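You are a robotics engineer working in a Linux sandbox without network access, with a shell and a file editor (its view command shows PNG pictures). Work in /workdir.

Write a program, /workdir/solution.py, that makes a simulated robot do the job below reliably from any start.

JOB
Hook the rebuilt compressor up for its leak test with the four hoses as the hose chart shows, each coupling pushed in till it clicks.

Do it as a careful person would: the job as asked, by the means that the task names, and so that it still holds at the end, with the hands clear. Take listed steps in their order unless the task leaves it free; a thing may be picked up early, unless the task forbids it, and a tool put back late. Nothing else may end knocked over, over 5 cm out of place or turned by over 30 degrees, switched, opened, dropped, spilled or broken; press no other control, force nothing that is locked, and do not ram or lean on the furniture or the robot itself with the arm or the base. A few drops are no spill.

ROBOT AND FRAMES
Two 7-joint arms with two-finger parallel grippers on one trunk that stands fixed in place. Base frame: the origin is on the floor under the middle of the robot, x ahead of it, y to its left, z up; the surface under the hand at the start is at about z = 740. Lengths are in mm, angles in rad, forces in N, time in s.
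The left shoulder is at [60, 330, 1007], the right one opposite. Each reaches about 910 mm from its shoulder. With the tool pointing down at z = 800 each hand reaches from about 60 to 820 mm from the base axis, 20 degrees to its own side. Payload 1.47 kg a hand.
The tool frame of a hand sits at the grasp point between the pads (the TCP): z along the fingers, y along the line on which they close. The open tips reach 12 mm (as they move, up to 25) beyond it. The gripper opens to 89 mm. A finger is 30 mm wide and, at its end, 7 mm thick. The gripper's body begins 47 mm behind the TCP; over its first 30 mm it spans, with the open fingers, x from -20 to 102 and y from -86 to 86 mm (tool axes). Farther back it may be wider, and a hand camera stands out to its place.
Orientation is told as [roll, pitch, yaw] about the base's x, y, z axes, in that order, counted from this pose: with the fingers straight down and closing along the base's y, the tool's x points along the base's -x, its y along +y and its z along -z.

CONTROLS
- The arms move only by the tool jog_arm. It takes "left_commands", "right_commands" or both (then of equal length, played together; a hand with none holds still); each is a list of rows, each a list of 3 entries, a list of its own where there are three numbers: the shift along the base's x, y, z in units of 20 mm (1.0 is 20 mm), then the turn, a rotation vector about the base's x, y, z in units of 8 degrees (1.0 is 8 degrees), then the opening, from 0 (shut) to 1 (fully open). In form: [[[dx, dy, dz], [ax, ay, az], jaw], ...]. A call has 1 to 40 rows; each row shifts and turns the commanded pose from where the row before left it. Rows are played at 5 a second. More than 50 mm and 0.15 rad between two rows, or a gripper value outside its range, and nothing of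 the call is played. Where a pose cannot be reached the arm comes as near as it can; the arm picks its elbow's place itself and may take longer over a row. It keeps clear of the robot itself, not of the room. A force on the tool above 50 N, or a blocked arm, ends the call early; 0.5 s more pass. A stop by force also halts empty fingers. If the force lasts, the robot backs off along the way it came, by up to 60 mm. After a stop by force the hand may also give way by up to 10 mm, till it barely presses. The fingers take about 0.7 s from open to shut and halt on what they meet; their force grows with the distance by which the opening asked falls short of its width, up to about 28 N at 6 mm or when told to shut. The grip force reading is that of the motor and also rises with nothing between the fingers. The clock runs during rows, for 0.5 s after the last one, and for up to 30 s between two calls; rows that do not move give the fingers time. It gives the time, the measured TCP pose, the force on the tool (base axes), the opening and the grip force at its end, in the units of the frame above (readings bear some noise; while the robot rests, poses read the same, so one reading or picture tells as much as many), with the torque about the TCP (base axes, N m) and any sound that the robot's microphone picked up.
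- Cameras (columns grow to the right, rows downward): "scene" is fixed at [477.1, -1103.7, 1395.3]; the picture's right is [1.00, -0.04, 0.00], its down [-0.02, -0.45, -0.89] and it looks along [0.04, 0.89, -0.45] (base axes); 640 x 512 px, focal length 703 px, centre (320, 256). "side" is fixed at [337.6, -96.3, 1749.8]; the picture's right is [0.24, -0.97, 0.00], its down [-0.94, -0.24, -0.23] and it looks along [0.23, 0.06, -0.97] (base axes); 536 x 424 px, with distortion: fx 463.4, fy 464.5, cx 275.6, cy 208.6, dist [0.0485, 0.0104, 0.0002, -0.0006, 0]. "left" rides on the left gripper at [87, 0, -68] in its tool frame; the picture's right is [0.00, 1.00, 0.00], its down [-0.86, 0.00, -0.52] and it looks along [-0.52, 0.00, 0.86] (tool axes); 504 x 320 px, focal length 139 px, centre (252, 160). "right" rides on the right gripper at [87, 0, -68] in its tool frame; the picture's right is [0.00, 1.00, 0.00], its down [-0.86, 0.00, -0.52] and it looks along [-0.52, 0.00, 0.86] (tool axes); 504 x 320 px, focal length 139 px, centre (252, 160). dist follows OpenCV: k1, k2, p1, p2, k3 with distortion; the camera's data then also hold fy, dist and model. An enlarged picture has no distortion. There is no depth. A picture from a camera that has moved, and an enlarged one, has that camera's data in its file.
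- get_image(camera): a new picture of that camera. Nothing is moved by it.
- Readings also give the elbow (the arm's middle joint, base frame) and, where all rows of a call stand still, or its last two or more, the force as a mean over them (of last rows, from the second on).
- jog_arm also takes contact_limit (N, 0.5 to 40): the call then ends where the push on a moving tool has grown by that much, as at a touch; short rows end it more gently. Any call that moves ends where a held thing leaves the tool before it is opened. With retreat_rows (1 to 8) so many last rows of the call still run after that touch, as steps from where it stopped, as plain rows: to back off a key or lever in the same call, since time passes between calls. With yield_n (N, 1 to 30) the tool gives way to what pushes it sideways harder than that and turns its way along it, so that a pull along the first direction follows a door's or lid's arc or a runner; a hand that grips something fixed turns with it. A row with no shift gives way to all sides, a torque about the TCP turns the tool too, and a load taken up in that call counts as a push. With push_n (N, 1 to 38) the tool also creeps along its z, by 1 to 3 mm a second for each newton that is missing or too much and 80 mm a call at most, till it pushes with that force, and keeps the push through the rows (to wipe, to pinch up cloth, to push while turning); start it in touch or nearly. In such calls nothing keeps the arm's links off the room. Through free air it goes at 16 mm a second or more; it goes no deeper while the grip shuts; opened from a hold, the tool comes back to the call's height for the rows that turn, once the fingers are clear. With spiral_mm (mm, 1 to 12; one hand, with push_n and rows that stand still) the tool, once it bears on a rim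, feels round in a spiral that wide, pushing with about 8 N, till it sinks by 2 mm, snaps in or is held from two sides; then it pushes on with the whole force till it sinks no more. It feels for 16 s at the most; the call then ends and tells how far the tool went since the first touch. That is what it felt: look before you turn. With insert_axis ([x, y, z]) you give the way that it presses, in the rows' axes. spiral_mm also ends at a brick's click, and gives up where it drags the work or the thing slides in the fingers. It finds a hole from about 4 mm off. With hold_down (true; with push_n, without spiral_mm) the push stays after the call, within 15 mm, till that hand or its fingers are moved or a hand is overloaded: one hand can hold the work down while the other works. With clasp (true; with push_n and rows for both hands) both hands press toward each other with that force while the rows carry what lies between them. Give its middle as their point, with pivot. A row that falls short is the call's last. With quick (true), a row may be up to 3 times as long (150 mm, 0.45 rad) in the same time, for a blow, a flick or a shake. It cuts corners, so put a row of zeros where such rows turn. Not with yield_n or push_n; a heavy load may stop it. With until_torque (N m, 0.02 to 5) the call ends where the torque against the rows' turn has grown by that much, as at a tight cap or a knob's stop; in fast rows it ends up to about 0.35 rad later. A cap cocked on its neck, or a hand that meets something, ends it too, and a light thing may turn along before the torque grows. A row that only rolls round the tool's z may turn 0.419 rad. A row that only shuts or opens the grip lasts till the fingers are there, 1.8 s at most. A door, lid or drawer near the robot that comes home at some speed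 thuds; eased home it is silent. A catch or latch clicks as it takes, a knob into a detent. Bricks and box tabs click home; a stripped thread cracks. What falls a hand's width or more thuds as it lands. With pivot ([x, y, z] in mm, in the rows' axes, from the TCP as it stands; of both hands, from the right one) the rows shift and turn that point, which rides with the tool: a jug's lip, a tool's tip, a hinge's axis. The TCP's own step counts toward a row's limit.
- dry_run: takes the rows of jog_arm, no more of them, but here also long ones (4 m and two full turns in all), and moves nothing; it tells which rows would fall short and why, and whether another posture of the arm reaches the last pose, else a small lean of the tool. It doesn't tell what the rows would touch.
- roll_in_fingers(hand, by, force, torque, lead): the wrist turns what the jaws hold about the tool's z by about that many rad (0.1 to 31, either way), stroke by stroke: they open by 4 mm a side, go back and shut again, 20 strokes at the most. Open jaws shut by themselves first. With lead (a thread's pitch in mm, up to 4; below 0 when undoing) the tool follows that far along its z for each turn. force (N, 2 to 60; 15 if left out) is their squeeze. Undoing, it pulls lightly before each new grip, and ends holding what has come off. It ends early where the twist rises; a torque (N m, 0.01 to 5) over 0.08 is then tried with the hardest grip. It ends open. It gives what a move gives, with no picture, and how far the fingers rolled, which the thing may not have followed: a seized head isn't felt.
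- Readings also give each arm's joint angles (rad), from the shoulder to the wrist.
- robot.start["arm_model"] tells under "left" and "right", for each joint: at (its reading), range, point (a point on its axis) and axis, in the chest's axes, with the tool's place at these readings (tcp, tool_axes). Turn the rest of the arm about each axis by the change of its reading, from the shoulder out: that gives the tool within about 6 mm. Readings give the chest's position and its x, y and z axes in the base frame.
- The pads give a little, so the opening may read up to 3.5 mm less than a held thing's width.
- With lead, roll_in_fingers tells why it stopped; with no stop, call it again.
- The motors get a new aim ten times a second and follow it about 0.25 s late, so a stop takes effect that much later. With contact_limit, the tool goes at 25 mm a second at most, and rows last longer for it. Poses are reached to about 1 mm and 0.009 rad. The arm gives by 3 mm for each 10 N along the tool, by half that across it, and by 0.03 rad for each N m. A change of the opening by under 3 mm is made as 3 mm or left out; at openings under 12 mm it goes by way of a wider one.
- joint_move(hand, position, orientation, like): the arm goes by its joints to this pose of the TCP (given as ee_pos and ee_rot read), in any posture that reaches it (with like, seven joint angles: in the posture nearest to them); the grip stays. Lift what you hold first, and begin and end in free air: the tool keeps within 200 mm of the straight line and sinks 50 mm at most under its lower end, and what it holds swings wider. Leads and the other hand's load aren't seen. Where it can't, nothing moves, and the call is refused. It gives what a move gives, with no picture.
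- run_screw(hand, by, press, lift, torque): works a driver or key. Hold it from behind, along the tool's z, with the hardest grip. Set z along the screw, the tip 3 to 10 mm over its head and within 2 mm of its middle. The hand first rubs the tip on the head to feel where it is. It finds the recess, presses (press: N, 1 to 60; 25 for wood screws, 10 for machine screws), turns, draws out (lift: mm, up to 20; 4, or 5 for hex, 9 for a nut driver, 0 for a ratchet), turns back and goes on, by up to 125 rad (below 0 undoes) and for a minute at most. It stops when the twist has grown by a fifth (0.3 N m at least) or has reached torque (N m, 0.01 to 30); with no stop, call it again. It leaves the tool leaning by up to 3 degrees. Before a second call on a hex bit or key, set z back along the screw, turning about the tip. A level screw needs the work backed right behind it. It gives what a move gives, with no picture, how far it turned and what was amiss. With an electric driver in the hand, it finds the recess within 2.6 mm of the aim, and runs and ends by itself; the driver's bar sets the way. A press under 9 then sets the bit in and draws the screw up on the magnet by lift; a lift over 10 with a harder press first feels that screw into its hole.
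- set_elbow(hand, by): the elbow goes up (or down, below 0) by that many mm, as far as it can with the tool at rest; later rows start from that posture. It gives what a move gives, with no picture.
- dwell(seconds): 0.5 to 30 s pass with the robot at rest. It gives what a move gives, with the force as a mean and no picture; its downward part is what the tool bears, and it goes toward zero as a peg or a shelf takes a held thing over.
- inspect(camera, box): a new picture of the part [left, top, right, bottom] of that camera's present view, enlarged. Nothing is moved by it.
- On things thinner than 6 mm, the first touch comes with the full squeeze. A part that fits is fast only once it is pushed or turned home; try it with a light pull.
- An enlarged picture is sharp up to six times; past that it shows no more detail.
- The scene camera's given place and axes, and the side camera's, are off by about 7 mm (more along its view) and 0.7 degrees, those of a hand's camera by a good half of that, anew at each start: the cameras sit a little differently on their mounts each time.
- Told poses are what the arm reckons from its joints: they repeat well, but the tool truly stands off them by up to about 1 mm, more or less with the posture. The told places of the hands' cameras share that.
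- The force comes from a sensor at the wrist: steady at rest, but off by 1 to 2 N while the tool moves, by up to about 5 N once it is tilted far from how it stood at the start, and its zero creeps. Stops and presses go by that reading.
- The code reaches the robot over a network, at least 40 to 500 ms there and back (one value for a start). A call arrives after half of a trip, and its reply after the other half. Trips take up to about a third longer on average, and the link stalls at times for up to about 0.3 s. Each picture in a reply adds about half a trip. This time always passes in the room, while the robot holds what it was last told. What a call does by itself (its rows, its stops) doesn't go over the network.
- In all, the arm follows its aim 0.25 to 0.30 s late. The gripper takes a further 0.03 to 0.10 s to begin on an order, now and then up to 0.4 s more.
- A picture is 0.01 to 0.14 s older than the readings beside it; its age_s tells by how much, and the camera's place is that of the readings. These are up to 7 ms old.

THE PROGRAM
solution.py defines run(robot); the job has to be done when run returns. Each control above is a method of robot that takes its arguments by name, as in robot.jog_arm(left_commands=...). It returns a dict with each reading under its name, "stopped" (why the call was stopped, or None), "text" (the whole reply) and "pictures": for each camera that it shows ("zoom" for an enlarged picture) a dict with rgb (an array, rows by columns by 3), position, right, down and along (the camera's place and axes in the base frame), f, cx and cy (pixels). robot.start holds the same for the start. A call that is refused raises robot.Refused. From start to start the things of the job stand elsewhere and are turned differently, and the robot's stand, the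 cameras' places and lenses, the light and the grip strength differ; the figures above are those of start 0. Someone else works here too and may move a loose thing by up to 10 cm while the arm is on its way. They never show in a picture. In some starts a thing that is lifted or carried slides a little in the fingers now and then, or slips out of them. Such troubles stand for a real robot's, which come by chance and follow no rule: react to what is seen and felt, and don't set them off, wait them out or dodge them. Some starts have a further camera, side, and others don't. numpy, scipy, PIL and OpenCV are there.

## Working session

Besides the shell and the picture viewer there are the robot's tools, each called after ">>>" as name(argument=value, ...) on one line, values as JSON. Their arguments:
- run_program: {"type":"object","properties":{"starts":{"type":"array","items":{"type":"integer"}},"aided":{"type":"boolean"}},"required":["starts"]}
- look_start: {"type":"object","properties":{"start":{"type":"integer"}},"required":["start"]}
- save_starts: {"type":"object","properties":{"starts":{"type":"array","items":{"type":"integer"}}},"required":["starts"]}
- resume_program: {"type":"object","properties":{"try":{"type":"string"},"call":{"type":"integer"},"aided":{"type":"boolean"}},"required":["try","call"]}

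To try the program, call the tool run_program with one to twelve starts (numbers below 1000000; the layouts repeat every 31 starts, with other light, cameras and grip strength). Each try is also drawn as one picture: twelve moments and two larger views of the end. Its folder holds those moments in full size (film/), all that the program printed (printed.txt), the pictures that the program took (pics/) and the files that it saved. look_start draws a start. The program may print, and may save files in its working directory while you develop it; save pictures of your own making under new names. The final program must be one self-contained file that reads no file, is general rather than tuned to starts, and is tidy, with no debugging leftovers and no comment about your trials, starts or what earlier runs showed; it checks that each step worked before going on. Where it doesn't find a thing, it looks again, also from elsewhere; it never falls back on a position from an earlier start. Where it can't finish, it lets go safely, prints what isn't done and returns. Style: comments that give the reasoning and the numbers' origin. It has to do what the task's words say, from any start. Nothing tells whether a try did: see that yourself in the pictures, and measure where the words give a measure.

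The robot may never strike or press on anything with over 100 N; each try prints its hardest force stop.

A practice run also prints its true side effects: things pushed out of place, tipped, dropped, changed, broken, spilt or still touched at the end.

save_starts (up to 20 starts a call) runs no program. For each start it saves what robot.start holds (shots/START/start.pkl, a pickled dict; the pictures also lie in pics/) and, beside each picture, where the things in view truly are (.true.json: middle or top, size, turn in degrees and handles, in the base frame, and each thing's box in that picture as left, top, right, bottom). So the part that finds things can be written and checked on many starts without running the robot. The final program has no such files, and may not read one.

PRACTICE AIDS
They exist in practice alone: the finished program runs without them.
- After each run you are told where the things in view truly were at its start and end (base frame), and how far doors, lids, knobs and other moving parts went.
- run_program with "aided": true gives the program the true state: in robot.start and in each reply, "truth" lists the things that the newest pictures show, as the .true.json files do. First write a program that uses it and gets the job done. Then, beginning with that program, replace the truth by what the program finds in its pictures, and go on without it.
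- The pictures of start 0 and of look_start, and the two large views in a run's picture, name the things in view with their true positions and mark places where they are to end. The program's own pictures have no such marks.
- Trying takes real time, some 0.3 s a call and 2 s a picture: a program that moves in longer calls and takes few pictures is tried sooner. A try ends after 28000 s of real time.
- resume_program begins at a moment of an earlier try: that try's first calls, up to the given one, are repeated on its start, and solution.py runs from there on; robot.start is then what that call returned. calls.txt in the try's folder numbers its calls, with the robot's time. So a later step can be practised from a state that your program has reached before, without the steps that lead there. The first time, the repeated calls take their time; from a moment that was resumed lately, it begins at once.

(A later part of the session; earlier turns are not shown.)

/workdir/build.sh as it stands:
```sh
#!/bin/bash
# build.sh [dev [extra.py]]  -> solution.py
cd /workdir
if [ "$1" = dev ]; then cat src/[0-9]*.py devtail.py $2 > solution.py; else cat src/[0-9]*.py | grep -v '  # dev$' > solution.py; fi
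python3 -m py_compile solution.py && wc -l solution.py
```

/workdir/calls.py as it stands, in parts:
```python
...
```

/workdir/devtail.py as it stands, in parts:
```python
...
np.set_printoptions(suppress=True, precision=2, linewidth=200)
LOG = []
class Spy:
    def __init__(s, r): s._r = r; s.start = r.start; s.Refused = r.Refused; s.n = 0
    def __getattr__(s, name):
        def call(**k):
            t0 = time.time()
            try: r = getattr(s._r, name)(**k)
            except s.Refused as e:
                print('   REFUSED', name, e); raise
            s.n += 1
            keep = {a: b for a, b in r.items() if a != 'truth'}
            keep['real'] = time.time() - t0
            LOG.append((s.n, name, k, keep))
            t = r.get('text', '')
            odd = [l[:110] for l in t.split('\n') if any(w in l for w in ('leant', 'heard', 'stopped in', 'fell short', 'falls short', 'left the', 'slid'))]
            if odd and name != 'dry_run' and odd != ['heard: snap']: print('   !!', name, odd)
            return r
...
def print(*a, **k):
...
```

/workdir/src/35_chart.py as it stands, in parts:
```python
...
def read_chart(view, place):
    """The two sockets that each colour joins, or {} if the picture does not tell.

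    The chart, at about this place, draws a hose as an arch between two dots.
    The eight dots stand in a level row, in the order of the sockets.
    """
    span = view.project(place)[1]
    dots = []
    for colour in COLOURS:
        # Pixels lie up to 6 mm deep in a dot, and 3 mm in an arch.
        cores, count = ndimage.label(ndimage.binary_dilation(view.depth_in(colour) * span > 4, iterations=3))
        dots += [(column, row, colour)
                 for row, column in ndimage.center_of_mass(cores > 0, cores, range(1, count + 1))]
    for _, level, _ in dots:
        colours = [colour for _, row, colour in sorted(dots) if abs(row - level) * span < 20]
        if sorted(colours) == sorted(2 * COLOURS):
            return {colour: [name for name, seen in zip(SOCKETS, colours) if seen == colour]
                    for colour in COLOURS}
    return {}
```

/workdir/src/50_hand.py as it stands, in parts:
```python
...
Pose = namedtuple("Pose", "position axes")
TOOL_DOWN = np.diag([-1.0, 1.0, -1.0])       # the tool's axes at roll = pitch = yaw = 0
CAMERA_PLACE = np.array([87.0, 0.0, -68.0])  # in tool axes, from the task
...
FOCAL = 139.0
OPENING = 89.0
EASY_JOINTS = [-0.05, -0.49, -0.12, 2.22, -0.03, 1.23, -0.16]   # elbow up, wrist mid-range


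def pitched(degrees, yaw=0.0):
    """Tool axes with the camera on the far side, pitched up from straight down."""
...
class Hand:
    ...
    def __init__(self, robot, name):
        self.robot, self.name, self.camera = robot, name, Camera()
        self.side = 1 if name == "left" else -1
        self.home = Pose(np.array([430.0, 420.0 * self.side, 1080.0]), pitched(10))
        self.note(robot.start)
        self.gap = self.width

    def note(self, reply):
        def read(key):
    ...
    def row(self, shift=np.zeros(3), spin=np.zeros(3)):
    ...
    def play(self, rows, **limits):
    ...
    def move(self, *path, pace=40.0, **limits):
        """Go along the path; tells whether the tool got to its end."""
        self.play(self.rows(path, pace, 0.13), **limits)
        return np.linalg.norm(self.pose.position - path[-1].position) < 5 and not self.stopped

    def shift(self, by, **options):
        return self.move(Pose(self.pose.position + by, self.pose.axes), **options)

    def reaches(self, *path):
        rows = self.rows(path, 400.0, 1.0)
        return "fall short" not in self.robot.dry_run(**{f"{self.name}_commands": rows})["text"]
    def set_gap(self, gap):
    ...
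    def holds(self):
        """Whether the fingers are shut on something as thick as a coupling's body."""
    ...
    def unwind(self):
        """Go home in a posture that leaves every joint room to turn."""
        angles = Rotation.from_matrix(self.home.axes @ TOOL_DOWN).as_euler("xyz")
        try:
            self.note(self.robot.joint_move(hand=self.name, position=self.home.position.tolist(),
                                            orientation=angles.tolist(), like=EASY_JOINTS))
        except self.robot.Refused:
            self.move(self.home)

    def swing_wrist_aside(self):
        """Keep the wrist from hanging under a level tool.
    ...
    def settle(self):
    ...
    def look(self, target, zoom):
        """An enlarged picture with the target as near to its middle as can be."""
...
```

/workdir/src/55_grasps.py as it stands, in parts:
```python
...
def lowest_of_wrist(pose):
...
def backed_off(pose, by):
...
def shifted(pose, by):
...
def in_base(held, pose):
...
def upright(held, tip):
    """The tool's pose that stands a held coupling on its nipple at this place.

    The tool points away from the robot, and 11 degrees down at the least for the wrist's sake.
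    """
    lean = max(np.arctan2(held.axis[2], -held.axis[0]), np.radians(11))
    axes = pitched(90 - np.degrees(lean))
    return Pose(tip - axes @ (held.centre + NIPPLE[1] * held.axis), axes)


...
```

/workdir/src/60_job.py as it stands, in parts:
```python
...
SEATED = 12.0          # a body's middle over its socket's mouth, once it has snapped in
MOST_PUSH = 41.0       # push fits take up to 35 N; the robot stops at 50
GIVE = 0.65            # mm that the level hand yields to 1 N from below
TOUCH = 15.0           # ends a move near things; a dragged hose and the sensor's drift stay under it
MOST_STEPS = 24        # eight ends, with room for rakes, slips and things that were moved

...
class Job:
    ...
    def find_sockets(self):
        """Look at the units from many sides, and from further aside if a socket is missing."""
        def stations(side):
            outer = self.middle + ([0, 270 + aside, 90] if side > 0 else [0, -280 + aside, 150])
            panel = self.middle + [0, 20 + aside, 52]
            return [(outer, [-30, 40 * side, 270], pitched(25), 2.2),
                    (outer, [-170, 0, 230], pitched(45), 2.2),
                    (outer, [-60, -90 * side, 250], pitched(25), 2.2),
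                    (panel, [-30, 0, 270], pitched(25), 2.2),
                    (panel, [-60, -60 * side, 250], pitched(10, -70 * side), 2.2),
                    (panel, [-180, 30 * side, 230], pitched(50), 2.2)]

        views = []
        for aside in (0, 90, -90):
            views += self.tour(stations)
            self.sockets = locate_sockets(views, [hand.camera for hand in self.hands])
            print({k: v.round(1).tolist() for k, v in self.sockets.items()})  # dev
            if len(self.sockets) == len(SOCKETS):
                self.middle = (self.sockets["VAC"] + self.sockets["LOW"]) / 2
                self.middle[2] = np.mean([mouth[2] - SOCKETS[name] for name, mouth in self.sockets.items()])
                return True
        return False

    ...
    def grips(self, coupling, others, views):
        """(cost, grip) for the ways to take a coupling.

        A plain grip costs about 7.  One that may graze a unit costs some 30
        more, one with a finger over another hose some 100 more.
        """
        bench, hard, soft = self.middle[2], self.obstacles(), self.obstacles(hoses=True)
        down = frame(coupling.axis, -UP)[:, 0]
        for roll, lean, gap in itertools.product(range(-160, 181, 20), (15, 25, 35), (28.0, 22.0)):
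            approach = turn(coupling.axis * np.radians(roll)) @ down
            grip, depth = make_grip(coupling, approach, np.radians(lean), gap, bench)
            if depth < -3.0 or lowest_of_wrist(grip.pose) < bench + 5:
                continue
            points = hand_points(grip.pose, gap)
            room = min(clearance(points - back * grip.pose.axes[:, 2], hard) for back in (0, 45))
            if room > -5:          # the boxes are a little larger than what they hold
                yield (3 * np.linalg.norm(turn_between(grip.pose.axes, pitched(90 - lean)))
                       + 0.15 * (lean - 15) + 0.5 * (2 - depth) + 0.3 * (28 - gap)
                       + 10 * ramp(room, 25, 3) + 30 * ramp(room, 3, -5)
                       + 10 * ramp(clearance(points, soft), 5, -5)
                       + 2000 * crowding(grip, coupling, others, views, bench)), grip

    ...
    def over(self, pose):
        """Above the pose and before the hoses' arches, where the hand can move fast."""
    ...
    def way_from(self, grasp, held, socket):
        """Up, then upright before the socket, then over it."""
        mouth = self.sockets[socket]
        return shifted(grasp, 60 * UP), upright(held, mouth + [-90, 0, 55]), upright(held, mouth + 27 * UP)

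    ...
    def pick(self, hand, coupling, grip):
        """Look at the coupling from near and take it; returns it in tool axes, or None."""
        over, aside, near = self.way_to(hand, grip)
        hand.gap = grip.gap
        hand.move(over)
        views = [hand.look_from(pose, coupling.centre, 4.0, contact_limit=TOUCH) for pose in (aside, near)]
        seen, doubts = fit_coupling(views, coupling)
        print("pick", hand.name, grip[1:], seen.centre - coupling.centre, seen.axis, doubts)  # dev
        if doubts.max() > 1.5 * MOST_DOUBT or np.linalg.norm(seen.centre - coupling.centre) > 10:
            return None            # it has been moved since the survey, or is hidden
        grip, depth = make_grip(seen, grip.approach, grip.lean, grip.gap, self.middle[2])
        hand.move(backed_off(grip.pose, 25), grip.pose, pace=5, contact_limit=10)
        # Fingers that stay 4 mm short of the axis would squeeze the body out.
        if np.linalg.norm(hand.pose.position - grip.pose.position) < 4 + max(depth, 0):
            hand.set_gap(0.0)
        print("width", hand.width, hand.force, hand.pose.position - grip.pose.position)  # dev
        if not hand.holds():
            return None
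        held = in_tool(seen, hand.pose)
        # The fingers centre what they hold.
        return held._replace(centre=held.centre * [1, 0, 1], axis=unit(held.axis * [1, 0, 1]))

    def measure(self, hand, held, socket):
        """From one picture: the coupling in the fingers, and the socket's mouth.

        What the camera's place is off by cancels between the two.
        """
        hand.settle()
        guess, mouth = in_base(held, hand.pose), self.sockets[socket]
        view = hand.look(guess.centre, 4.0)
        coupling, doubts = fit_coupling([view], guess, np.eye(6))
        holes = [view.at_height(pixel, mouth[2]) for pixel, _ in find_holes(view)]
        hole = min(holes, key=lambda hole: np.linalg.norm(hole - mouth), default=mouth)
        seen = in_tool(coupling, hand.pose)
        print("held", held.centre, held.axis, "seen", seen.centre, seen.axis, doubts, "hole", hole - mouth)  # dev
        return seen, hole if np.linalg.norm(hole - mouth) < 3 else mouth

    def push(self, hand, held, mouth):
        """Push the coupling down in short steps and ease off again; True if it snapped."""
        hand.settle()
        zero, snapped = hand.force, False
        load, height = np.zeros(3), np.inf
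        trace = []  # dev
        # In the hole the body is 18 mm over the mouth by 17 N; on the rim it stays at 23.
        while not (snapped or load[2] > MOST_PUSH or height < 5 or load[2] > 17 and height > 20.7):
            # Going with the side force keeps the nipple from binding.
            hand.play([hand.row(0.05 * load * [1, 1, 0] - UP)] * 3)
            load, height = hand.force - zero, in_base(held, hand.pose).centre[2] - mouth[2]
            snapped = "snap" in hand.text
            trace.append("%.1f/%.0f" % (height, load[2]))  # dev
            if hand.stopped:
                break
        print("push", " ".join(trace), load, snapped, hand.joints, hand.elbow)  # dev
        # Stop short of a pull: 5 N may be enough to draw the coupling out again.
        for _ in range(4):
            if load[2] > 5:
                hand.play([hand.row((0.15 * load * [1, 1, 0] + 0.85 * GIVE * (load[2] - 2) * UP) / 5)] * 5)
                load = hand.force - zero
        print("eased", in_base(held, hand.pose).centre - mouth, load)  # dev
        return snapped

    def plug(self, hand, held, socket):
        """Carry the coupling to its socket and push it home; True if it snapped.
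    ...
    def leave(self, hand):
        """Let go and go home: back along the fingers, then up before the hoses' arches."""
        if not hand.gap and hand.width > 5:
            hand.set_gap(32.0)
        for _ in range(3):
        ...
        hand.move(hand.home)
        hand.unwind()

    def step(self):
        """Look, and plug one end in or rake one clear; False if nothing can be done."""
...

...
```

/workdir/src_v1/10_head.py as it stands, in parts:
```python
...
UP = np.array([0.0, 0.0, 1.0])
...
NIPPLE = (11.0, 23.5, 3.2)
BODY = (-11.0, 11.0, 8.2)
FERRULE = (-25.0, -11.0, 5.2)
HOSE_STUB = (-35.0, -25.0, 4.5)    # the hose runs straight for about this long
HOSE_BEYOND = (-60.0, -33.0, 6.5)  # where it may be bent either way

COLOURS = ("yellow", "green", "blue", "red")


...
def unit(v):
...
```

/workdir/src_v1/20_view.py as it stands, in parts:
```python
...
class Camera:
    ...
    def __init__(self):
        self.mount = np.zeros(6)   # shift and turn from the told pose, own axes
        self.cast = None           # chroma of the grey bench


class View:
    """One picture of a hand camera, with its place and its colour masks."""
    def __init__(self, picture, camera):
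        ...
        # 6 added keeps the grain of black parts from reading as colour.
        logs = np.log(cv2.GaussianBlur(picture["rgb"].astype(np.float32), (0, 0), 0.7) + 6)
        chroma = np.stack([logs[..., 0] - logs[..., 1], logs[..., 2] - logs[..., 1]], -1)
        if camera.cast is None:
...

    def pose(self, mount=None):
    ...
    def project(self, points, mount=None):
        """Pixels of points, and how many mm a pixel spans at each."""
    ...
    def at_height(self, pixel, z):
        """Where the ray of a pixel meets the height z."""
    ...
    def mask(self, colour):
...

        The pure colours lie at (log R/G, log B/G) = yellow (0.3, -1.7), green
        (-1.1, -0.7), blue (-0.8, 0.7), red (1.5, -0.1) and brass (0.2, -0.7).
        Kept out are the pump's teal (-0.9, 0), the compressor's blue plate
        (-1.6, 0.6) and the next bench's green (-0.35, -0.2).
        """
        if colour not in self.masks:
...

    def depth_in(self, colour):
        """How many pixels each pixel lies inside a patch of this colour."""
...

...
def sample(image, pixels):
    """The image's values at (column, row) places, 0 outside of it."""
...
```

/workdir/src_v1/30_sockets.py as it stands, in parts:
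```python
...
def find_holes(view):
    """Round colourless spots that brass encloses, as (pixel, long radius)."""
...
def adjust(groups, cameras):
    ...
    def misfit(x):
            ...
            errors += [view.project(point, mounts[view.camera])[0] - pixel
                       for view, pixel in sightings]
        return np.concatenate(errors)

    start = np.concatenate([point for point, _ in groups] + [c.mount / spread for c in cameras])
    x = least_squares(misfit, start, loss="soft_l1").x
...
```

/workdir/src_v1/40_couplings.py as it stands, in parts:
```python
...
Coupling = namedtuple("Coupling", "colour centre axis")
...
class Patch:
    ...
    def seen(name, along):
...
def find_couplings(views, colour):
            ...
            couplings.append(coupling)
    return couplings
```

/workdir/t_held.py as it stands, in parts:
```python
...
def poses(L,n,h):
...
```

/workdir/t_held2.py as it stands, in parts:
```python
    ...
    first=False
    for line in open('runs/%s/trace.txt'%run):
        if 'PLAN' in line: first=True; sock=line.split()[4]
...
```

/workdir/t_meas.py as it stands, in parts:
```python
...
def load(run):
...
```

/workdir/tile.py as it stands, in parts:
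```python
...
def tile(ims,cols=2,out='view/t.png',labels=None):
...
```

View /workdir/view/t.png

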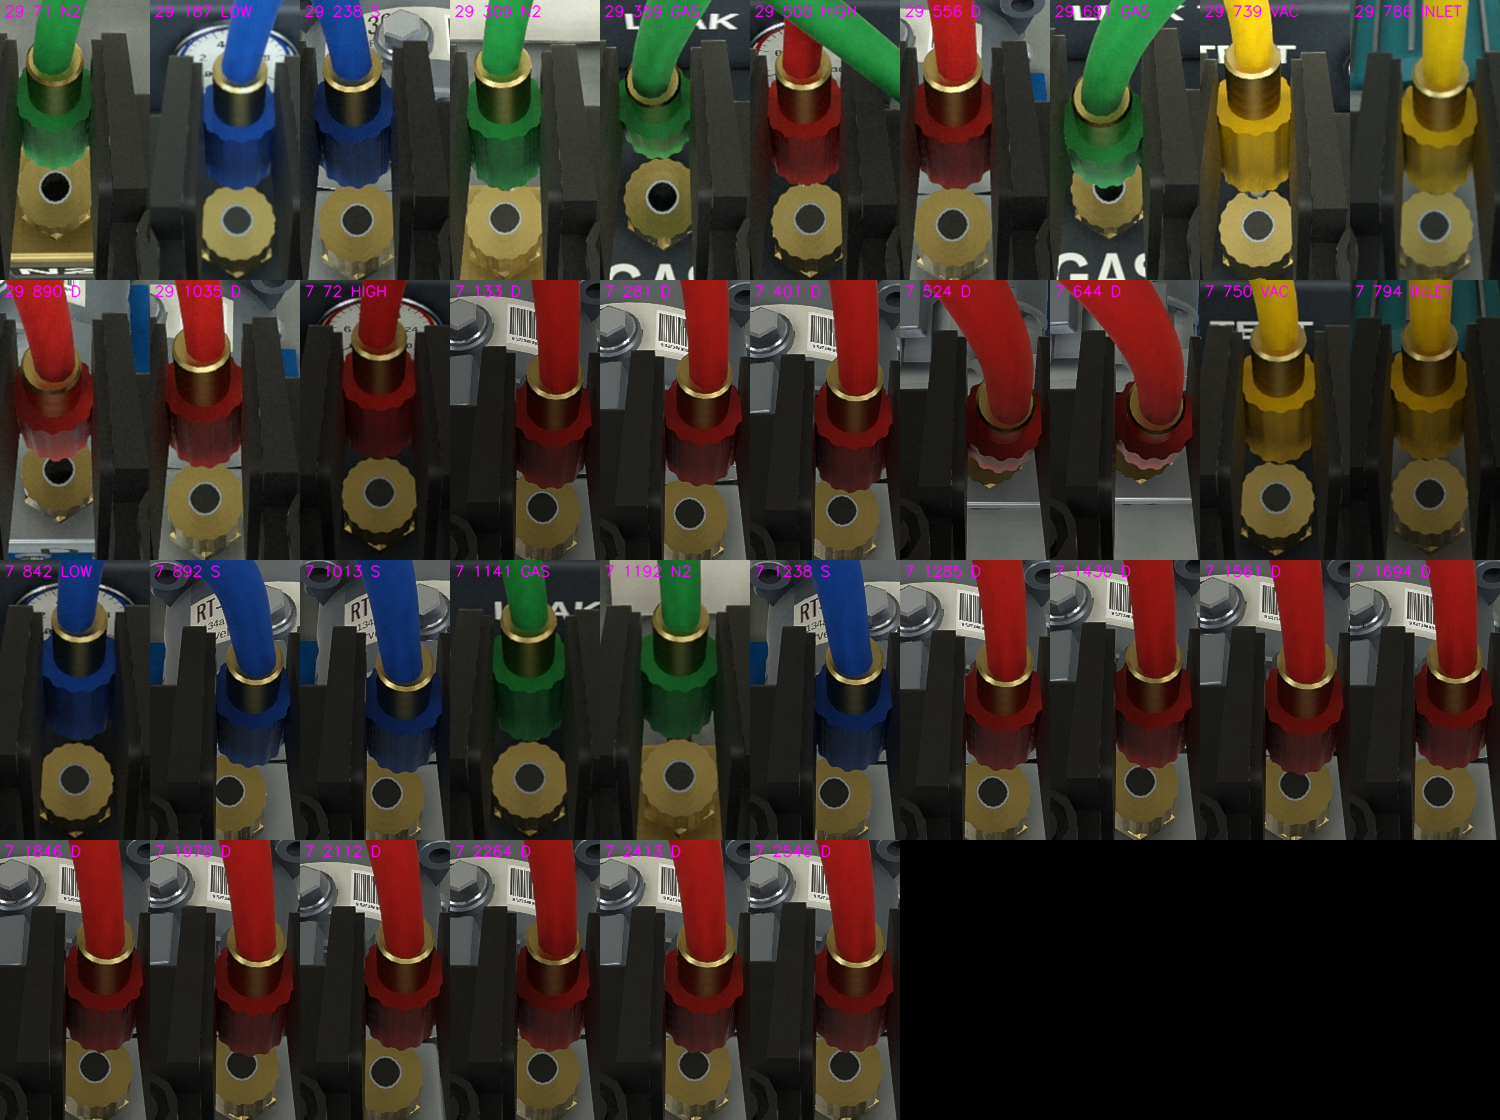

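```bash
cd /workdir && cat > t_held3.py <<'E'
from t_held import *
import matplotlib; matplotlib.use('Agg')
E
python3 -c "import matplotlib" ; cat > t_held3.py <<'E'
from t_held import *
PURE={'yellow':(0.3,-1.7),'green':(-1.1,-.7),'blue':(-.8,.7),'red':(1.5,-.1)}
ims=[]
for run,cases in (('015_start29',((71,'green',55),(359,'green',57),(691,'green',55),(890,'red',55),(739,'yellow',53),(786,'yellow',90),(187,'blue',90))),('015_start7',((524,'red',100),(72,'red',78),(794,'yellow',80),(842,'blue',78),(1141,'green',80)))):
    L,cams,pics,S,V=load(run)
    for n,col,x in cases:
        _,h,p=[q for q in pics if q[0]==n][0]
        v=View(p,cams[h]); x+=177
        P=np.array(PURE[col]); u=v.red_green[20:300,x-8:x+9].mean(1); w=v.blue_green[20:300,x-8:x+9].mean(1)
        a=(u*P[0]+w*P[1])/(P@P); b=(u*P[1]-w*P[0])/(P@P)
        im=np.zeros((280,250,3),np.uint8); im[:,:100]=p['rgb'][20:300,x-50:x+50,::-1]
        for t in (0,.25,.5,1): cv2.line(im,(int(135+100*t),0),(int(135+100*t),280),(70,70,70))
        for arr,c in ((a,(255,255,255)),(b,(0,160,255))): cv2.polylines(im,[np.int32(np.c_[135+100*arr,np.arange(280)])],False,c)
        ims.append(im)
tile(ims,6)
E
python3 t_held3.py
```

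```text
Traceback (most recent call last):
  File "<string>", line 1, in <module>
    import matplotlib
ModuleNotFoundError: No module named 'matplotlib'
```

View /workdir/view/t.png

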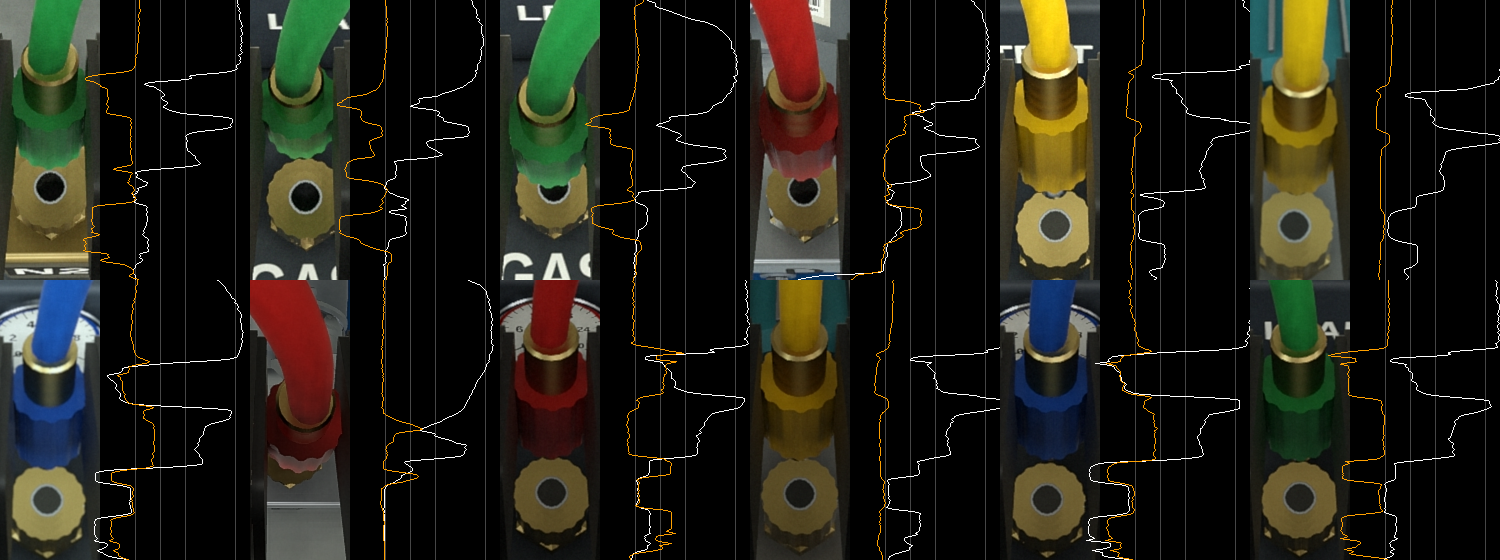

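```bash
cd /workdir && python3 - <<'E'
import pickle,json
V=pickle.load(open('/workdir/runs/011_start0/views.pkl','rb'))
for k in V: print(k,type(V[k]),len(V[k]))
T=V['truth']
print(json.dumps(T if not isinstance(T[0],list) else T[0],default=str)[:3500])
E
```

```text
views <class 'list'> 28
truth <class 'list'> 12
[{"name": "green hose", "centre": [541.0, 84.0, 745.0], "corners": [[534.0, 274.0, 748.0], [548.0, -106.0, 748.0], [548.0, -106.0, 748.0], [534.0, 274.0, 748.0]], "top_z": 748.0}, {"name": "green coupling", "centre": [549.0, -128.0, 748.0], "size": [16.0, 16.0, 49.0], "yaw": 16.0, "tilt": 90, "foot_top_z": [740.0, 756.0]}, {"name": "green coupling", "centre": [534.0, 297.0, 748.0], "size": [16.0, 16.0, 49.0], "yaw": -164.0, "tilt": 90, "foot_top_z": [740.0, 756.0]}, {"name": "yellow hose", "centre": [446.0, -28.0, 745.0], "corners": [[432.0, -272.0, 748.0], [432.0, -272.0, 748.0], [460.0, 217.0, 748.0], [460.0, 217.0, 748.0]], "top_z": 748.0}, {"name": "yellow coupling", "centre": [431.0, -295.0, 748.0], "size": [16.0, 16.0, 49.0], "yaw": 13.0, "tilt": 90, "foot_top_z": [740.0, 756.0]}, {"name": "yellow coupling", "centre": [461.0, 240.0, 748.0], "size": [16.0, 16.0, 49.0], "yaw": -162.0, "tilt": 90, "foot_top_z": [740.0, 756.0]}, {"name": "blue hose", "centre": [584.0, 45.0, 745.0], "corners": [[566.0, -179.0, 748.0], [566.0, -179.0, 748.0], [603.0, 269.0, 748.0], [603.0, 269.0, 748.0]], "top_z": 748.0}, {"name": "blue coupling", "centre": [605.0, 292.0, 748.0], "size": [16.0, 16.0, 49.0], "yaw": -167.0, "tilt": 90, "foot_top_z": [740.0, 756.0]}, {"name": "blue coupling", "centre": [564.0, -202.0, 748.0], "size": [16.0, 16.0, 49.0], "yaw": 9.0, "tilt": 90, "foot_top_z": [740.0, 756.0]}, {"name": "red hose", "centre": [496.0, -68.0, 745.0], "corners": [[485.0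, -303.0, 748.0], [485.0, -303.0, 748.0], [507.0, 167.0, 748.0], [507.0, 167.0, 748.0]], "top_z": 748.0}, {"name": "red coupling", "centre": [508.0, 189.0, 748.0], "size": [16.0, 16.0, 49.0], "yaw": -165.0, "tilt": 90, "foot_top_z": [740.0, 756.0]}, {"name": "red coupling", "centre": [484.0, -325.0, 748.0], "size": [16.0, 16.0, 49.0], "yaw": 12.0, "tilt": 90, "foot_top_z": [740.0, 756.0]}]
```

```bash
cd /workdir && cp -r src src_v2 && python3 - <<'E'
import re
def sub(f,a,b,n=1):
    s=open('src/'+f).read(); assert s.count(a)>=1,(f,a); open('src/'+f,'w').write(s.replace(a,b) if n==0 else s.replace(a,b,n))
sub('10_head.py','''FERRULE = (-25.0, -11.0, 5.2)
HOSE_STUB = (-35.0, -25.0, 4.5)    # the hose''','''FERRULE = (-25.0, -11.0, 5.4)
HOSE_STUB = (-35.0, -25.0, 4.2)    # the hose''')
sub('10_head.py','''COLOURS = ("yellow", "green", "blue", "red")
''','''# The hoses' colours as (log red/green, log blue/green), measured in pictures.
COLOURS = {"yellow": (0.3, -1.7), "green": (-1.1, -0.7), "blue": (-0.8, 0.7), "red": (1.5, -0.1)}
''')
sub('35_chart.py','sorted(2 * COLOURS)','sorted([*COLOURS, *COLOURS])')
sub('20_view.py','''        self.cast = None           # chroma of the grey bench
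''','''        self.cast = None           # chroma of the grey bench
        self.fingertips = []       # (view, place, pixel) of each finger's end
''')
sub('20_view.py','''        logs = np.log(cv2.GaussianBlur(picture["rgb"].astype(np.float32), (0, 0), 0.7) + 6)
''','''        smooth = cv2.GaussianBlur(picture["rgb"].astype(np.float32), (0, 0), 0.7)
        self.light, logs = smooth.max(axis=-1), np.log(smooth + 6)
''')
sub('20_view.py','''        The pure colours lie at (log R/G, log B/G) = yellow (0.3, -1.7), green
        (-1.1, -0.7), blue (-0.8, 0.7), red (1.5, -0.1) and brass (0.2, -0.7).
        Kept out are the pump's teal (-0.9, 0), the compressor's blue plate
        (-1.6, 0.6) and the next bench's green (-0.35, -0.2).
''','''        Brass lies at (0.2, -0.7).  Kept out are the pump's teal (-0.9, 0), the
        compressor's blue plate (-1.6, 0.6) and the next bench's green (-0.35, -0.2).
''')
sub('20_view.py','''    def depth_in(self, colour):''','''    def strength(self, colour):
        """Each pixel's share of this colour: 1 on a hose, less under a sheen, 0 on grey."""
        u, w = COLOURS[colour]
        return (u * self.red_green + w * self.blue_green) / (u * u + w * w)

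    def depth_in(self, colour):''')
sub('30_sockets.py','''                       for view, pixel in sightings]
''','''                       for view, pixel in sightings]
        errors += [0.4 * (view.project(place, mounts[camera])[0] - pixel)      # good to 1 px
                   for camera in cameras for view, place, pixel in camera.fingertips]
''')
s=open('src/40_couplings.py').read()
s+='''


def fit_held(view, held, pose):
    """A held coupling (in tool axes) as it has slid and tipped between the flat pads.

    Down its front, the colour falls where the hose meets the ferrule, comes back
    on the body's shoulder, and falls again at the body's flank and at its end.
    Nothing tells the distance from the camera, so that is kept as it was.
    """
    along, out, sign = np.array([(FERRULE[0], HOSE_STUB[2], 1), (BODY[0], FERRULE[2], -1),
                                 (BODY[0], BODY[2], 1), (BODY[1], BODY[2], 1)]).T
    blur = np.array([0.5, 1.2]) / view.project(pose.position)[1]
    # Scaled so that a fall from the full colour to grey reads 1.
    fall = -2.5 * blur[0] * ndimage.gaussian_filter(view.strength(held.colour), blur, order=(1, 0))
    slide, lean = (grid.ravel() for grid in np.meshgrid(np.arange(-9, 9, 0.2), np.arange(-0.2, 0.72, 0.01)))
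    centres = held.centre + np.outer(slide, np.cross([0, 1, 0], unit(held.centre - CAMERA_PLACE)))
    axes = np.column_stack([-np.cos(lean), 0 * lean, np.sin(lean)])
    edges = (centres[:, None] + along[:, None] * axes[:, None]
             + out[:, None] * np.cross(axes, [0, 1, 0])[:, None])
    score = (sample(fall, view.project(pose.position + edges @ pose.axes.T)[0]) @ sign
             - (slide / 12) ** 2 - ((lean - lean_of(held)) / 0.6) ** 2)
    best = np.argmax(score)
    print("score %.2f slide %.1f tip %.2f" % (score[best], slide[best], lean[best] - lean_of(held)))  # dev
    # All four edges sum to about 2; far less means that a hose hides them.
    return held._replace(centre=centres[best], axis=axes[best]) if score[best] > 0.7 else held


def lean_of(held):
    """How far the tool leans from square to a held coupling, toward its hose."""
    return np.arctan2(held.axis[2], -held.axis[0])
'''
open('src/40_couplings.py','w').write(s.replace('return couplings\n\n\n\n','return couplings\n\n\n'))

sub('50_hand.py','''OPENING = 89.0
''','''OPENING = 89.0
WORKING_GAP = 28.0                           # 6 mm of room on each side of a coupling's body
TOUCH = 15.0       # ends a move near things; a dragged hose and the sensor's drift stay under it
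''')
sub('50_hand.py','''pitched(10))
        self.note(robot.start)
        self.gap = self.width
''','''pitched(28))
        self.gap, self.wary = WORKING_GAP, False
        self.note(robot.start)
''')
sub('50_hand.py','''        """Go along the path; tells whether the tool got to its end."""
        self.play(self.rows(path, pace, 0.13), **limits)
''','''        """Go along the path; tells whether the tool got to its end.

        A hand that has met something feels its way until a move goes through.
        """
        if self.wary:
            limits.setdefault("contact_limit", TOUCH)
        self.play(self.rows(path, pace, 0.13), **limits)
        self.wary = bool(self.stopped)
''')
sub('50_hand.py','''        angles = Rotation.from_matrix(self.home.axes @ TOOL_DOWN).as_euler("xyz")
        try:
            self.note(self.robot.joint_move(hand=self.name, position=self.home.position.tolist(),
                                            orientation=angles.tolist(), like=EASY_JOINTS))
        except self.robot.Refused:
            self.move(self.home)
''','''        angles = Rotation.from_matrix(self.home.axes @ TOOL_DOWN).as_euler("xyz")
        try:
            self.note(self.robot.joint_move(hand=self.name, position=self.home.position.tolist(),
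                                            orientation=angles.tolist(), like=EASY_JOINTS))
        except self.robot.Refused:
            self.move(self.home)
''')
s=open('src/50_hand.py').read()
s=s.rstrip('\n')+'''

    def sight_fingertips(self):
        """Find the black fingers' ends against the bench, for the camera's calibration.

        Far things leave open whether a camera is shifted or turned; these near ones tell.
        """
        for aside in (0, 70, -70):
            self.move(Pose(self.home.position + [0, aside, 0], self.home.axes))
            self.settle()
            # The middles of the fingers' edges on the camera's side, measured at the working gap.
            places = self.pose.position + np.array([[15.0, side * (self.width / 2 + 4.1), 23.7]
                                                    for side in (-1, 1)]) @ self.pose.axes.T
            view = self.look(places.mean(axis=0), 4.0)
            expected = view.project(places)[0]
            dark = ndimage.binary_opening(view.light < 0.45 * np.median(view.light), iterations=3)
            left = np.arange(view.size[0]) < expected[:, 0].mean()
            pixels = np.array([top_of_largest(dark & half) for half in (left, ~left)])
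            print("tips", pixels - expected)  # dev
            if np.linalg.norm(np.diff(pixels - expected, axis=0)) < 25 and np.ptp(pixels[:, 1]) < 5:
                self.camera.fingertips = [(view, *pair) for pair in zip(places, pixels)]
                return
'''
open('src/50_hand.py','w').write(s+'\n')
s=open('src/20_view.py').read().rstrip('\n')+'''


def top_of_largest(mask):
    """The middle of the top edge of a mask's largest patch, as (column, row)."""
    patches, _ = ndimage.label(mask)
    rows, columns = np.nonzero(patches == np.argmax(np.bincount(patches[mask], minlength=1)))
    return columns[np.abs(rows - rows.min() - 7.5) < 4].mean(), rows.min()     # under its round corners
'''
open('src/20_view.py','w').write(s+'\n')

sub('55_grasps.py','''    lean = max(np.arctan2(held.axis[2], -held.axis[0]), np.radians(11))
    axes = pitched(90 - np.degrees(lean))
    return Pose(tip - axes @ (held.centre + NIPPLE[1] * held.axis), axes)
''','''    axes = pitched(90 - max(np.degrees(lean_of(held)), 11))
    return Pose(tip - axes @ (held.centre + NIPPLE[1] * held.axis), axes)


def hovering(held, mouth):
    """Upright over a socket, and so far beyond it that the coupling does not hide the hole.

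    The more the tool leans, the more nearly its camera looks straight down.
    """
    return upright(held, mouth + [40 * max(lean_of(held), 0.2) - 2, 0, 27])
''')
sub('60_job.py','''TOUCH = 15.0           # ends a move near things; a dragged hose and the sensor's drift stay under it
''','')
sub('60_job.py','(28.0, 22.0)','(WORKING_GAP, 22.0)')
sub('60_job.py','0.15 * (lean - 15) + 0.5 * (2 - depth) + 0.3 * (28 - gap)','0.6 * (lean - 15) + 1.5 * (2 - depth) + 0.3 * (WORKING_GAP - gap)')
sub('60_job.py','upright(held, mouth + 27 * UP)','hovering(held, mouth)')
s=open('src/60_job.py').read()
a=s.index('    def measure(self'); b=s.index('    def step(self')
s=s[:a]+'''    def measure(self, hand, held, socket):
        """The coupling in the fingers and the socket's mouth, as one picture shows them.

        What the arm's and the camera's places are off by cancels between the two.
        """
        mouth = self.sockets[socket]
        for _ in range(3):
            hand.settle()
            view = hand.look(in_base(held, hand.pose).centre, 4.0)
            held, before = fit_held(view, held, hand.pose), held
            holes = [view.at_height(pixel, mouth[2]) for pixel, _ in find_holes(view)]
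            hole = min(holes, key=lambda hole: np.linalg.norm(hole - mouth), default=mouth)
            print("held", before.centre, "%.2f" % lean_of(before), "seen", held.centre, "%.2f" % lean_of(held), "hole", hole - mouth, true_held(hand, held))  # dev
            if abs(lean_of(held) - lean_of(before)) < 0.08:
                break
            # The hose has tipped it, and may tip it further as it is stood up again.
            hand.move(hovering(held, mouth), pace=8, contact_limit=TOUCH)
        return held, hole if np.linalg.norm(hole - mouth) < 4 else mouth

    def push(self, hand, held, mouth):
        """Push the coupling down in short steps, and ease off again.

        Returns whether it snapped, and its height over the mouth when it first bore on something.
        """
        hand.settle()
        zero, load = hand.force, np.zeros(3)
        height = bearing = np.inf
        snapped = astray = False
        trace = []  # dev
        while not (snapped or astray or hand.stopped or load[2] > MOST_PUSH):
            # Going with the side force keeps the nipple from binding.
            hand.play([hand.row(0.05 * load * [1, 1, 0] - UP)] * 3)
            load, height = hand.force - zero, in_base(held, hand.pose).centre[2] - mouth[2]
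            if load[2] > 2.5 and np.isinf(bearing):
                bearing = height
            snapped = "snap" in hand.text
            # By 13 N a nipple in the hole has sunk past the seal, to 15 to 19 mm; on the rim it has not.
            astray = height < 5 or load[2] > 13 and bearing - height < 2 and not 13 < height < 20
            trace.append("%.1f/%.0f" % (height, load[2]))  # dev
        print("push", " ".join(trace), load, snapped, hand.joints, hand.elbow)  # dev
        # Stop short of a pull: 5 N may be enough to draw the coupling out again.
        for _ in range(4):
            if load[2] > 5:
                hand.play([hand.row((0.15 * load * [1, 1, 0] + 0.85 * GIVE * (load[2] - 2) * UP) / 5)] * 5)
                load = hand.force - zero
        print("eased", in_base(held, hand.pose).centre - mouth, load)  # dev
        return snapped, bearing

    def insert(self, hand, held, socket):
        """Push a coupling that hovers over its socket home; True if it snapped."""
        if lowest_of_wrist(upright(held, self.sockets[socket] - SEATED * UP)) < self.middle[2] + 30:
            hand.swing_wrist_aside()
        # The hole takes a nipple that is up to 2 mm off, so aims 2.5 mm apart leave no gap.
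        for x, y in ((0, 0), (0, 0), (2.5, 0), (-2.5, 0), (0, 2.5), (0, -2.5)):
            if not hand.holds():
                break
            held, mouth = self.measure(hand, held, socket)
            hand.move(upright(held, mouth + [x, y, 3.5]), pace=8, contact_limit=TOUCH)
            snapped, bearing = self.push(hand, held, mouth)
            if snapped:
                return True
            # The touch on the rim tells what the picture cannot: the distance from the camera.
            if abs(bearing - NIPPLE[1]) < 6:
                ray = held.centre - CAMERA_PLACE
                held = held._replace(centre=held.centre + ray * (NIPPLE[1] - bearing) / (hand.pose.axes[2] @ ray))
            hand.move(shifted(hand.pose, 20 * UP), hovering(held, mouth), pace=8)
        return False

    def plug(self, hand, held, socket):
        """Carry the coupling to its socket and push it home; True if it snapped.

        One that will not go in, or has slid off its body, is put back where it was taken.
        """
        grasp = hand.pose
        lifted, before, hover = self.way_from(grasp, held, socket)
        if hand.move(lifted, before, hover, pace=20, contact_limit=TOUCH):
            if self.insert(hand, held, socket):
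                return True
            hand.move(before, pace=20, contact_limit=TOUCH)
        if hand.width > EMPTY:
            hand.move(lifted, shifted(grasp, 3 * UP), pace=20, contact_limit=10)
        return False

    def leave(self, hand):
        """Let go and go home: back along the fingers, then up before the hoses' arches."""
        if hand.gap == 0 and hand.width > EMPTY:
            hand.set_gap(32.0)
        start = hand.pose
        for distance in (110, 190, 270):       # a hose that lies over the hand slips off further back
            back = backed_off(start, distance)
            hand.move(back, self.over(back), pace=20, contact_limit=TOUCH)
            if not hand.stopped:
                break
        hand.gap = WORKING_GAP
        if hand.move(hand.home) or not hand.stopped:
            hand.unwind()

'''+s[b:]
s=s.replace('''MOST_STEPS = 24 ''','''EMPTY = 1.5            # shut fingers read less than this; on the thin nipple they read 3 to 4
MOST_STEPS = 24 ''')
s=s.replace('''        hand.unwind()
    if not job.find_sockets''','''        hand.unwind()
        hand.sight_fingertips()
    if not job.find_sockets''')
s=s.replace('''            print({k: v.round(1).tolist() for k, v in self.sockets.items()})  # dev
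''','''            print({k: v.round(1).tolist() for k, v in self.sockets.items()})  # dev
            print("mounts", [(h.camera.mount[:3], np.degrees(h.camera.mount[3:])) for h in self.hands])  # dev
''')
s=s.replace('''        print("pick", hand.name, grip[1:], seen.centre - coupling.centre, seen.axis, doubts)  # dev''','''        print("pick", hand.name, grip.approach, "%.2f" % grip.lean, grip.gap, seen.centre - coupling.centre, seen.axis, doubts, true_off(seen))  # dev''')
s=s.replace('''        print("width", hand.width, hand.force, hand.pose.position - grip.pose.position)  # dev''','''        print("width", hand.width, hand.force, hand.pose.position - grip.pose.position, "depth %.1f" % depth)  # dev''')
open('src/60_job.py','w').write(s)

s=open('devtail.py').read()
s=s.replace("""            keep = {a: b for a, b in r.items() if a != 'truth'}
""","""            keep = {a: b for a, b in r.items() if a != 'truth'}
            if r.get('truth'): keep['truth'] = [x for x in r['truth'] if 'coupling' in x['name']]
            if r.get('clock', 0) > CAP: raise RuntimeError('dev clock cap')
""").replace("LOG = []","LOG = []\nCAP = 2300")
s+='''
def true_near(c):
    T = [x for x in LOG[-1][3].get('truth', []) if x['name'].startswith(c.colour)]
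    return min(T, key=lambda x: np.linalg.norm(x['centre'] - c.centre), default=None)
def true_off(c):
    t = true_near(c)
    return '' if t is None else 'ERR %s tilt %d/%d' % (c.centre - 0.75 * c.axis - t['centre'], np.degrees(np.arccos(-c.axis[2])), t['tilt'])
def true_held(hand, held):
    return true_off(in_base(held, hand.pose))
'''
open('devtail.py','w').write(s)
E
cat >> lib.py <<'E'
true_off=true_held=lambda *a:''
E
./build.sh dev && cat > t_held4.py <<'E'
from t_held import *
import re
ims=[];lab=[]
for run in sys.argv[1:]:
    L,cams,pics,S,V=load(run)
    first=False
    for line in open('runs/%s/trace.txt'%run):
        if 'PLAN' in line: first=True; col=line.split()[3]
        if ' held [' in line and first:
            first=False
            n=int(line[1:line.index(']')]); _,h,p=[x for x in pics if x[0]==n][0]
            a=re.findall(r'\[([^\]]*)\]',line); g=[np.array(x.split(),float) for x in a[1:5]]
            v=View(p,cams[h]); P=poses(L,n,h)
            held=Coupling(col,g[0]+[0,g[2][1],0],g[1])
            s=fit_held(v,held,P); c=in_base(s,P); out=np.cross(s.axis,[0,1,0])
            im=p['rgb'][...,::-1].copy()
            for al,r in ((-25,4.2),(-11,5.4),(-11,8.2),(11,8.2),(23.5,0)):
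                q=v.project(P.position+P.axes@(s.centre+al*s.axis+r*out))[0]; cv2.drawMarker(im,tuple(np.int32(q+.5)),(255,255,255),0,6)
            ims.append(im[20:300,177:327]); lab.append('%d %.2f'%(n,lean_of(s)))
tile(ims[:30],10,labels=lab)
E
python3 t_held4.py 015_start29 015_start7 | head -30 | paste - - -
```

```text
1237 solution.py
score 1.49 slide 4.0 tip -0.09	score 2.52 slide 0.2 tip -0.00	score 2.63 slide 1.0 tip -0.01
score 1.63 slide 0.6 tip -0.02	score 1.02 slide 5.4 tip 0.10	score 1.61 slide 0.8 tip 0.02
score 1.46 slide 0.8 tip 0.02	score 1.48 slide -0.6 tip -0.02	score 1.81 slide 1.2 tip -0.09
score 1.56 slide -0.4 tip -0.00	score 1.28 slide 1.2 tip -0.04	score 1.66 slide 0.8 tip 0.01
score 1.58 slide -0.4 tip 0.02	score 1.89 slide 0.8 tip 0.01	score 1.69 slide 2.4 tip 0.03
score 1.80 slide 0.8 tip -0.00	score 0.98 slide 3.6 tip 0.01	score 1.00 slide 4.0 tip 0.02
score 1.74 slide -1.0 tip -0.01	score 1.62 slide 0.2 tip 0.03	score 2.74 slide -0.6 tip -0.02
score 2.88 slide 0.8 tip 0.05	score 2.79 slide 0.6 tip 0.04	score 1.62 slide -0.8 tip 0.02
score 1.70 slide 0.2 tip 0.02	score 2.92 slide 0.8 tip 0.01	score 1.80 slide 1.2 tip 0.06
score 1.88 slide 1.0 tip 0.03	score 1.87 slide -0.4 tip 0.03	score 1.86 slide 1.2 tip 0.04
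```

View /workdir/view/t.png

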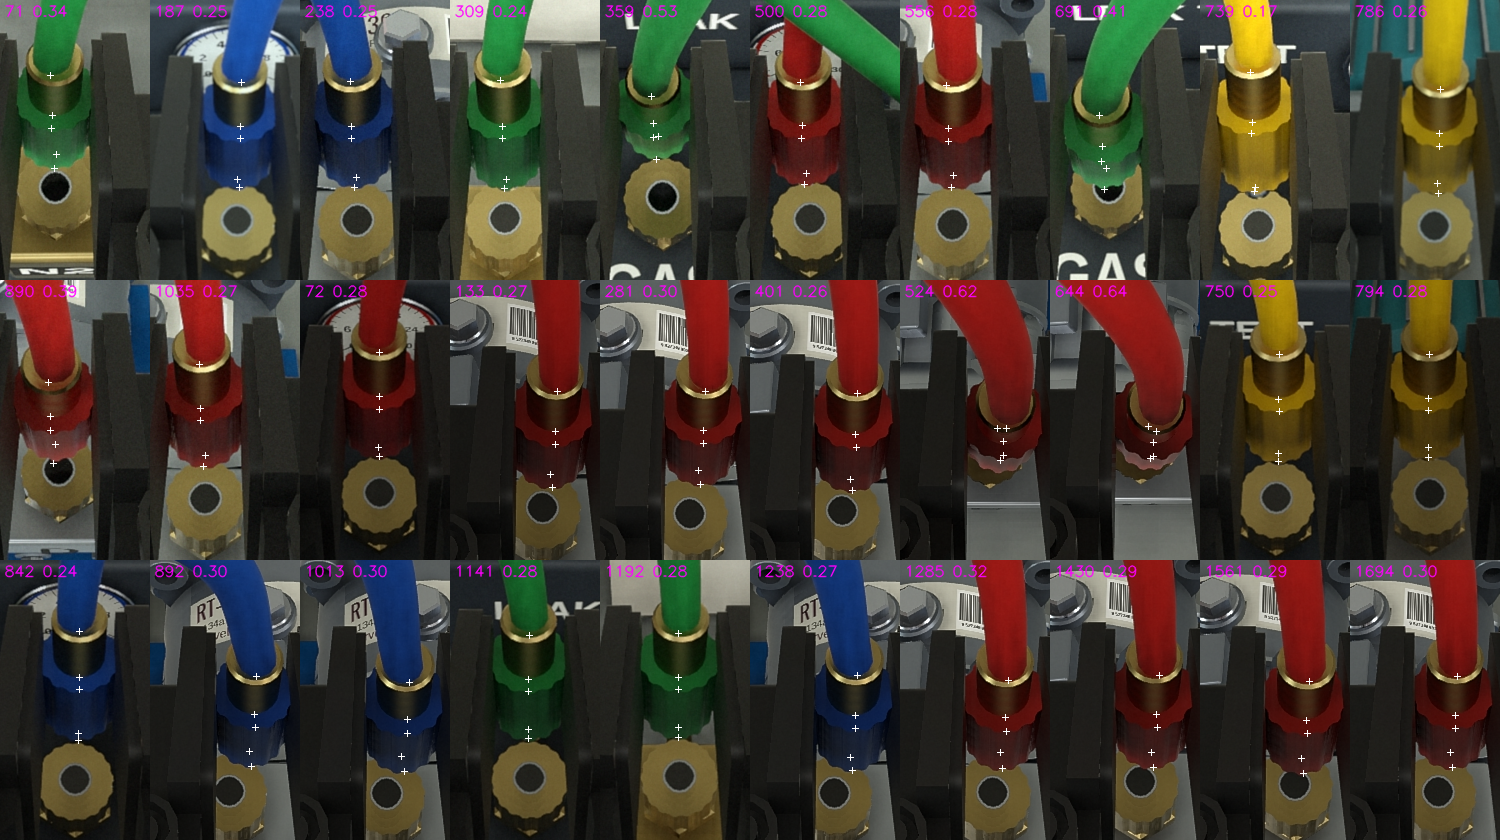

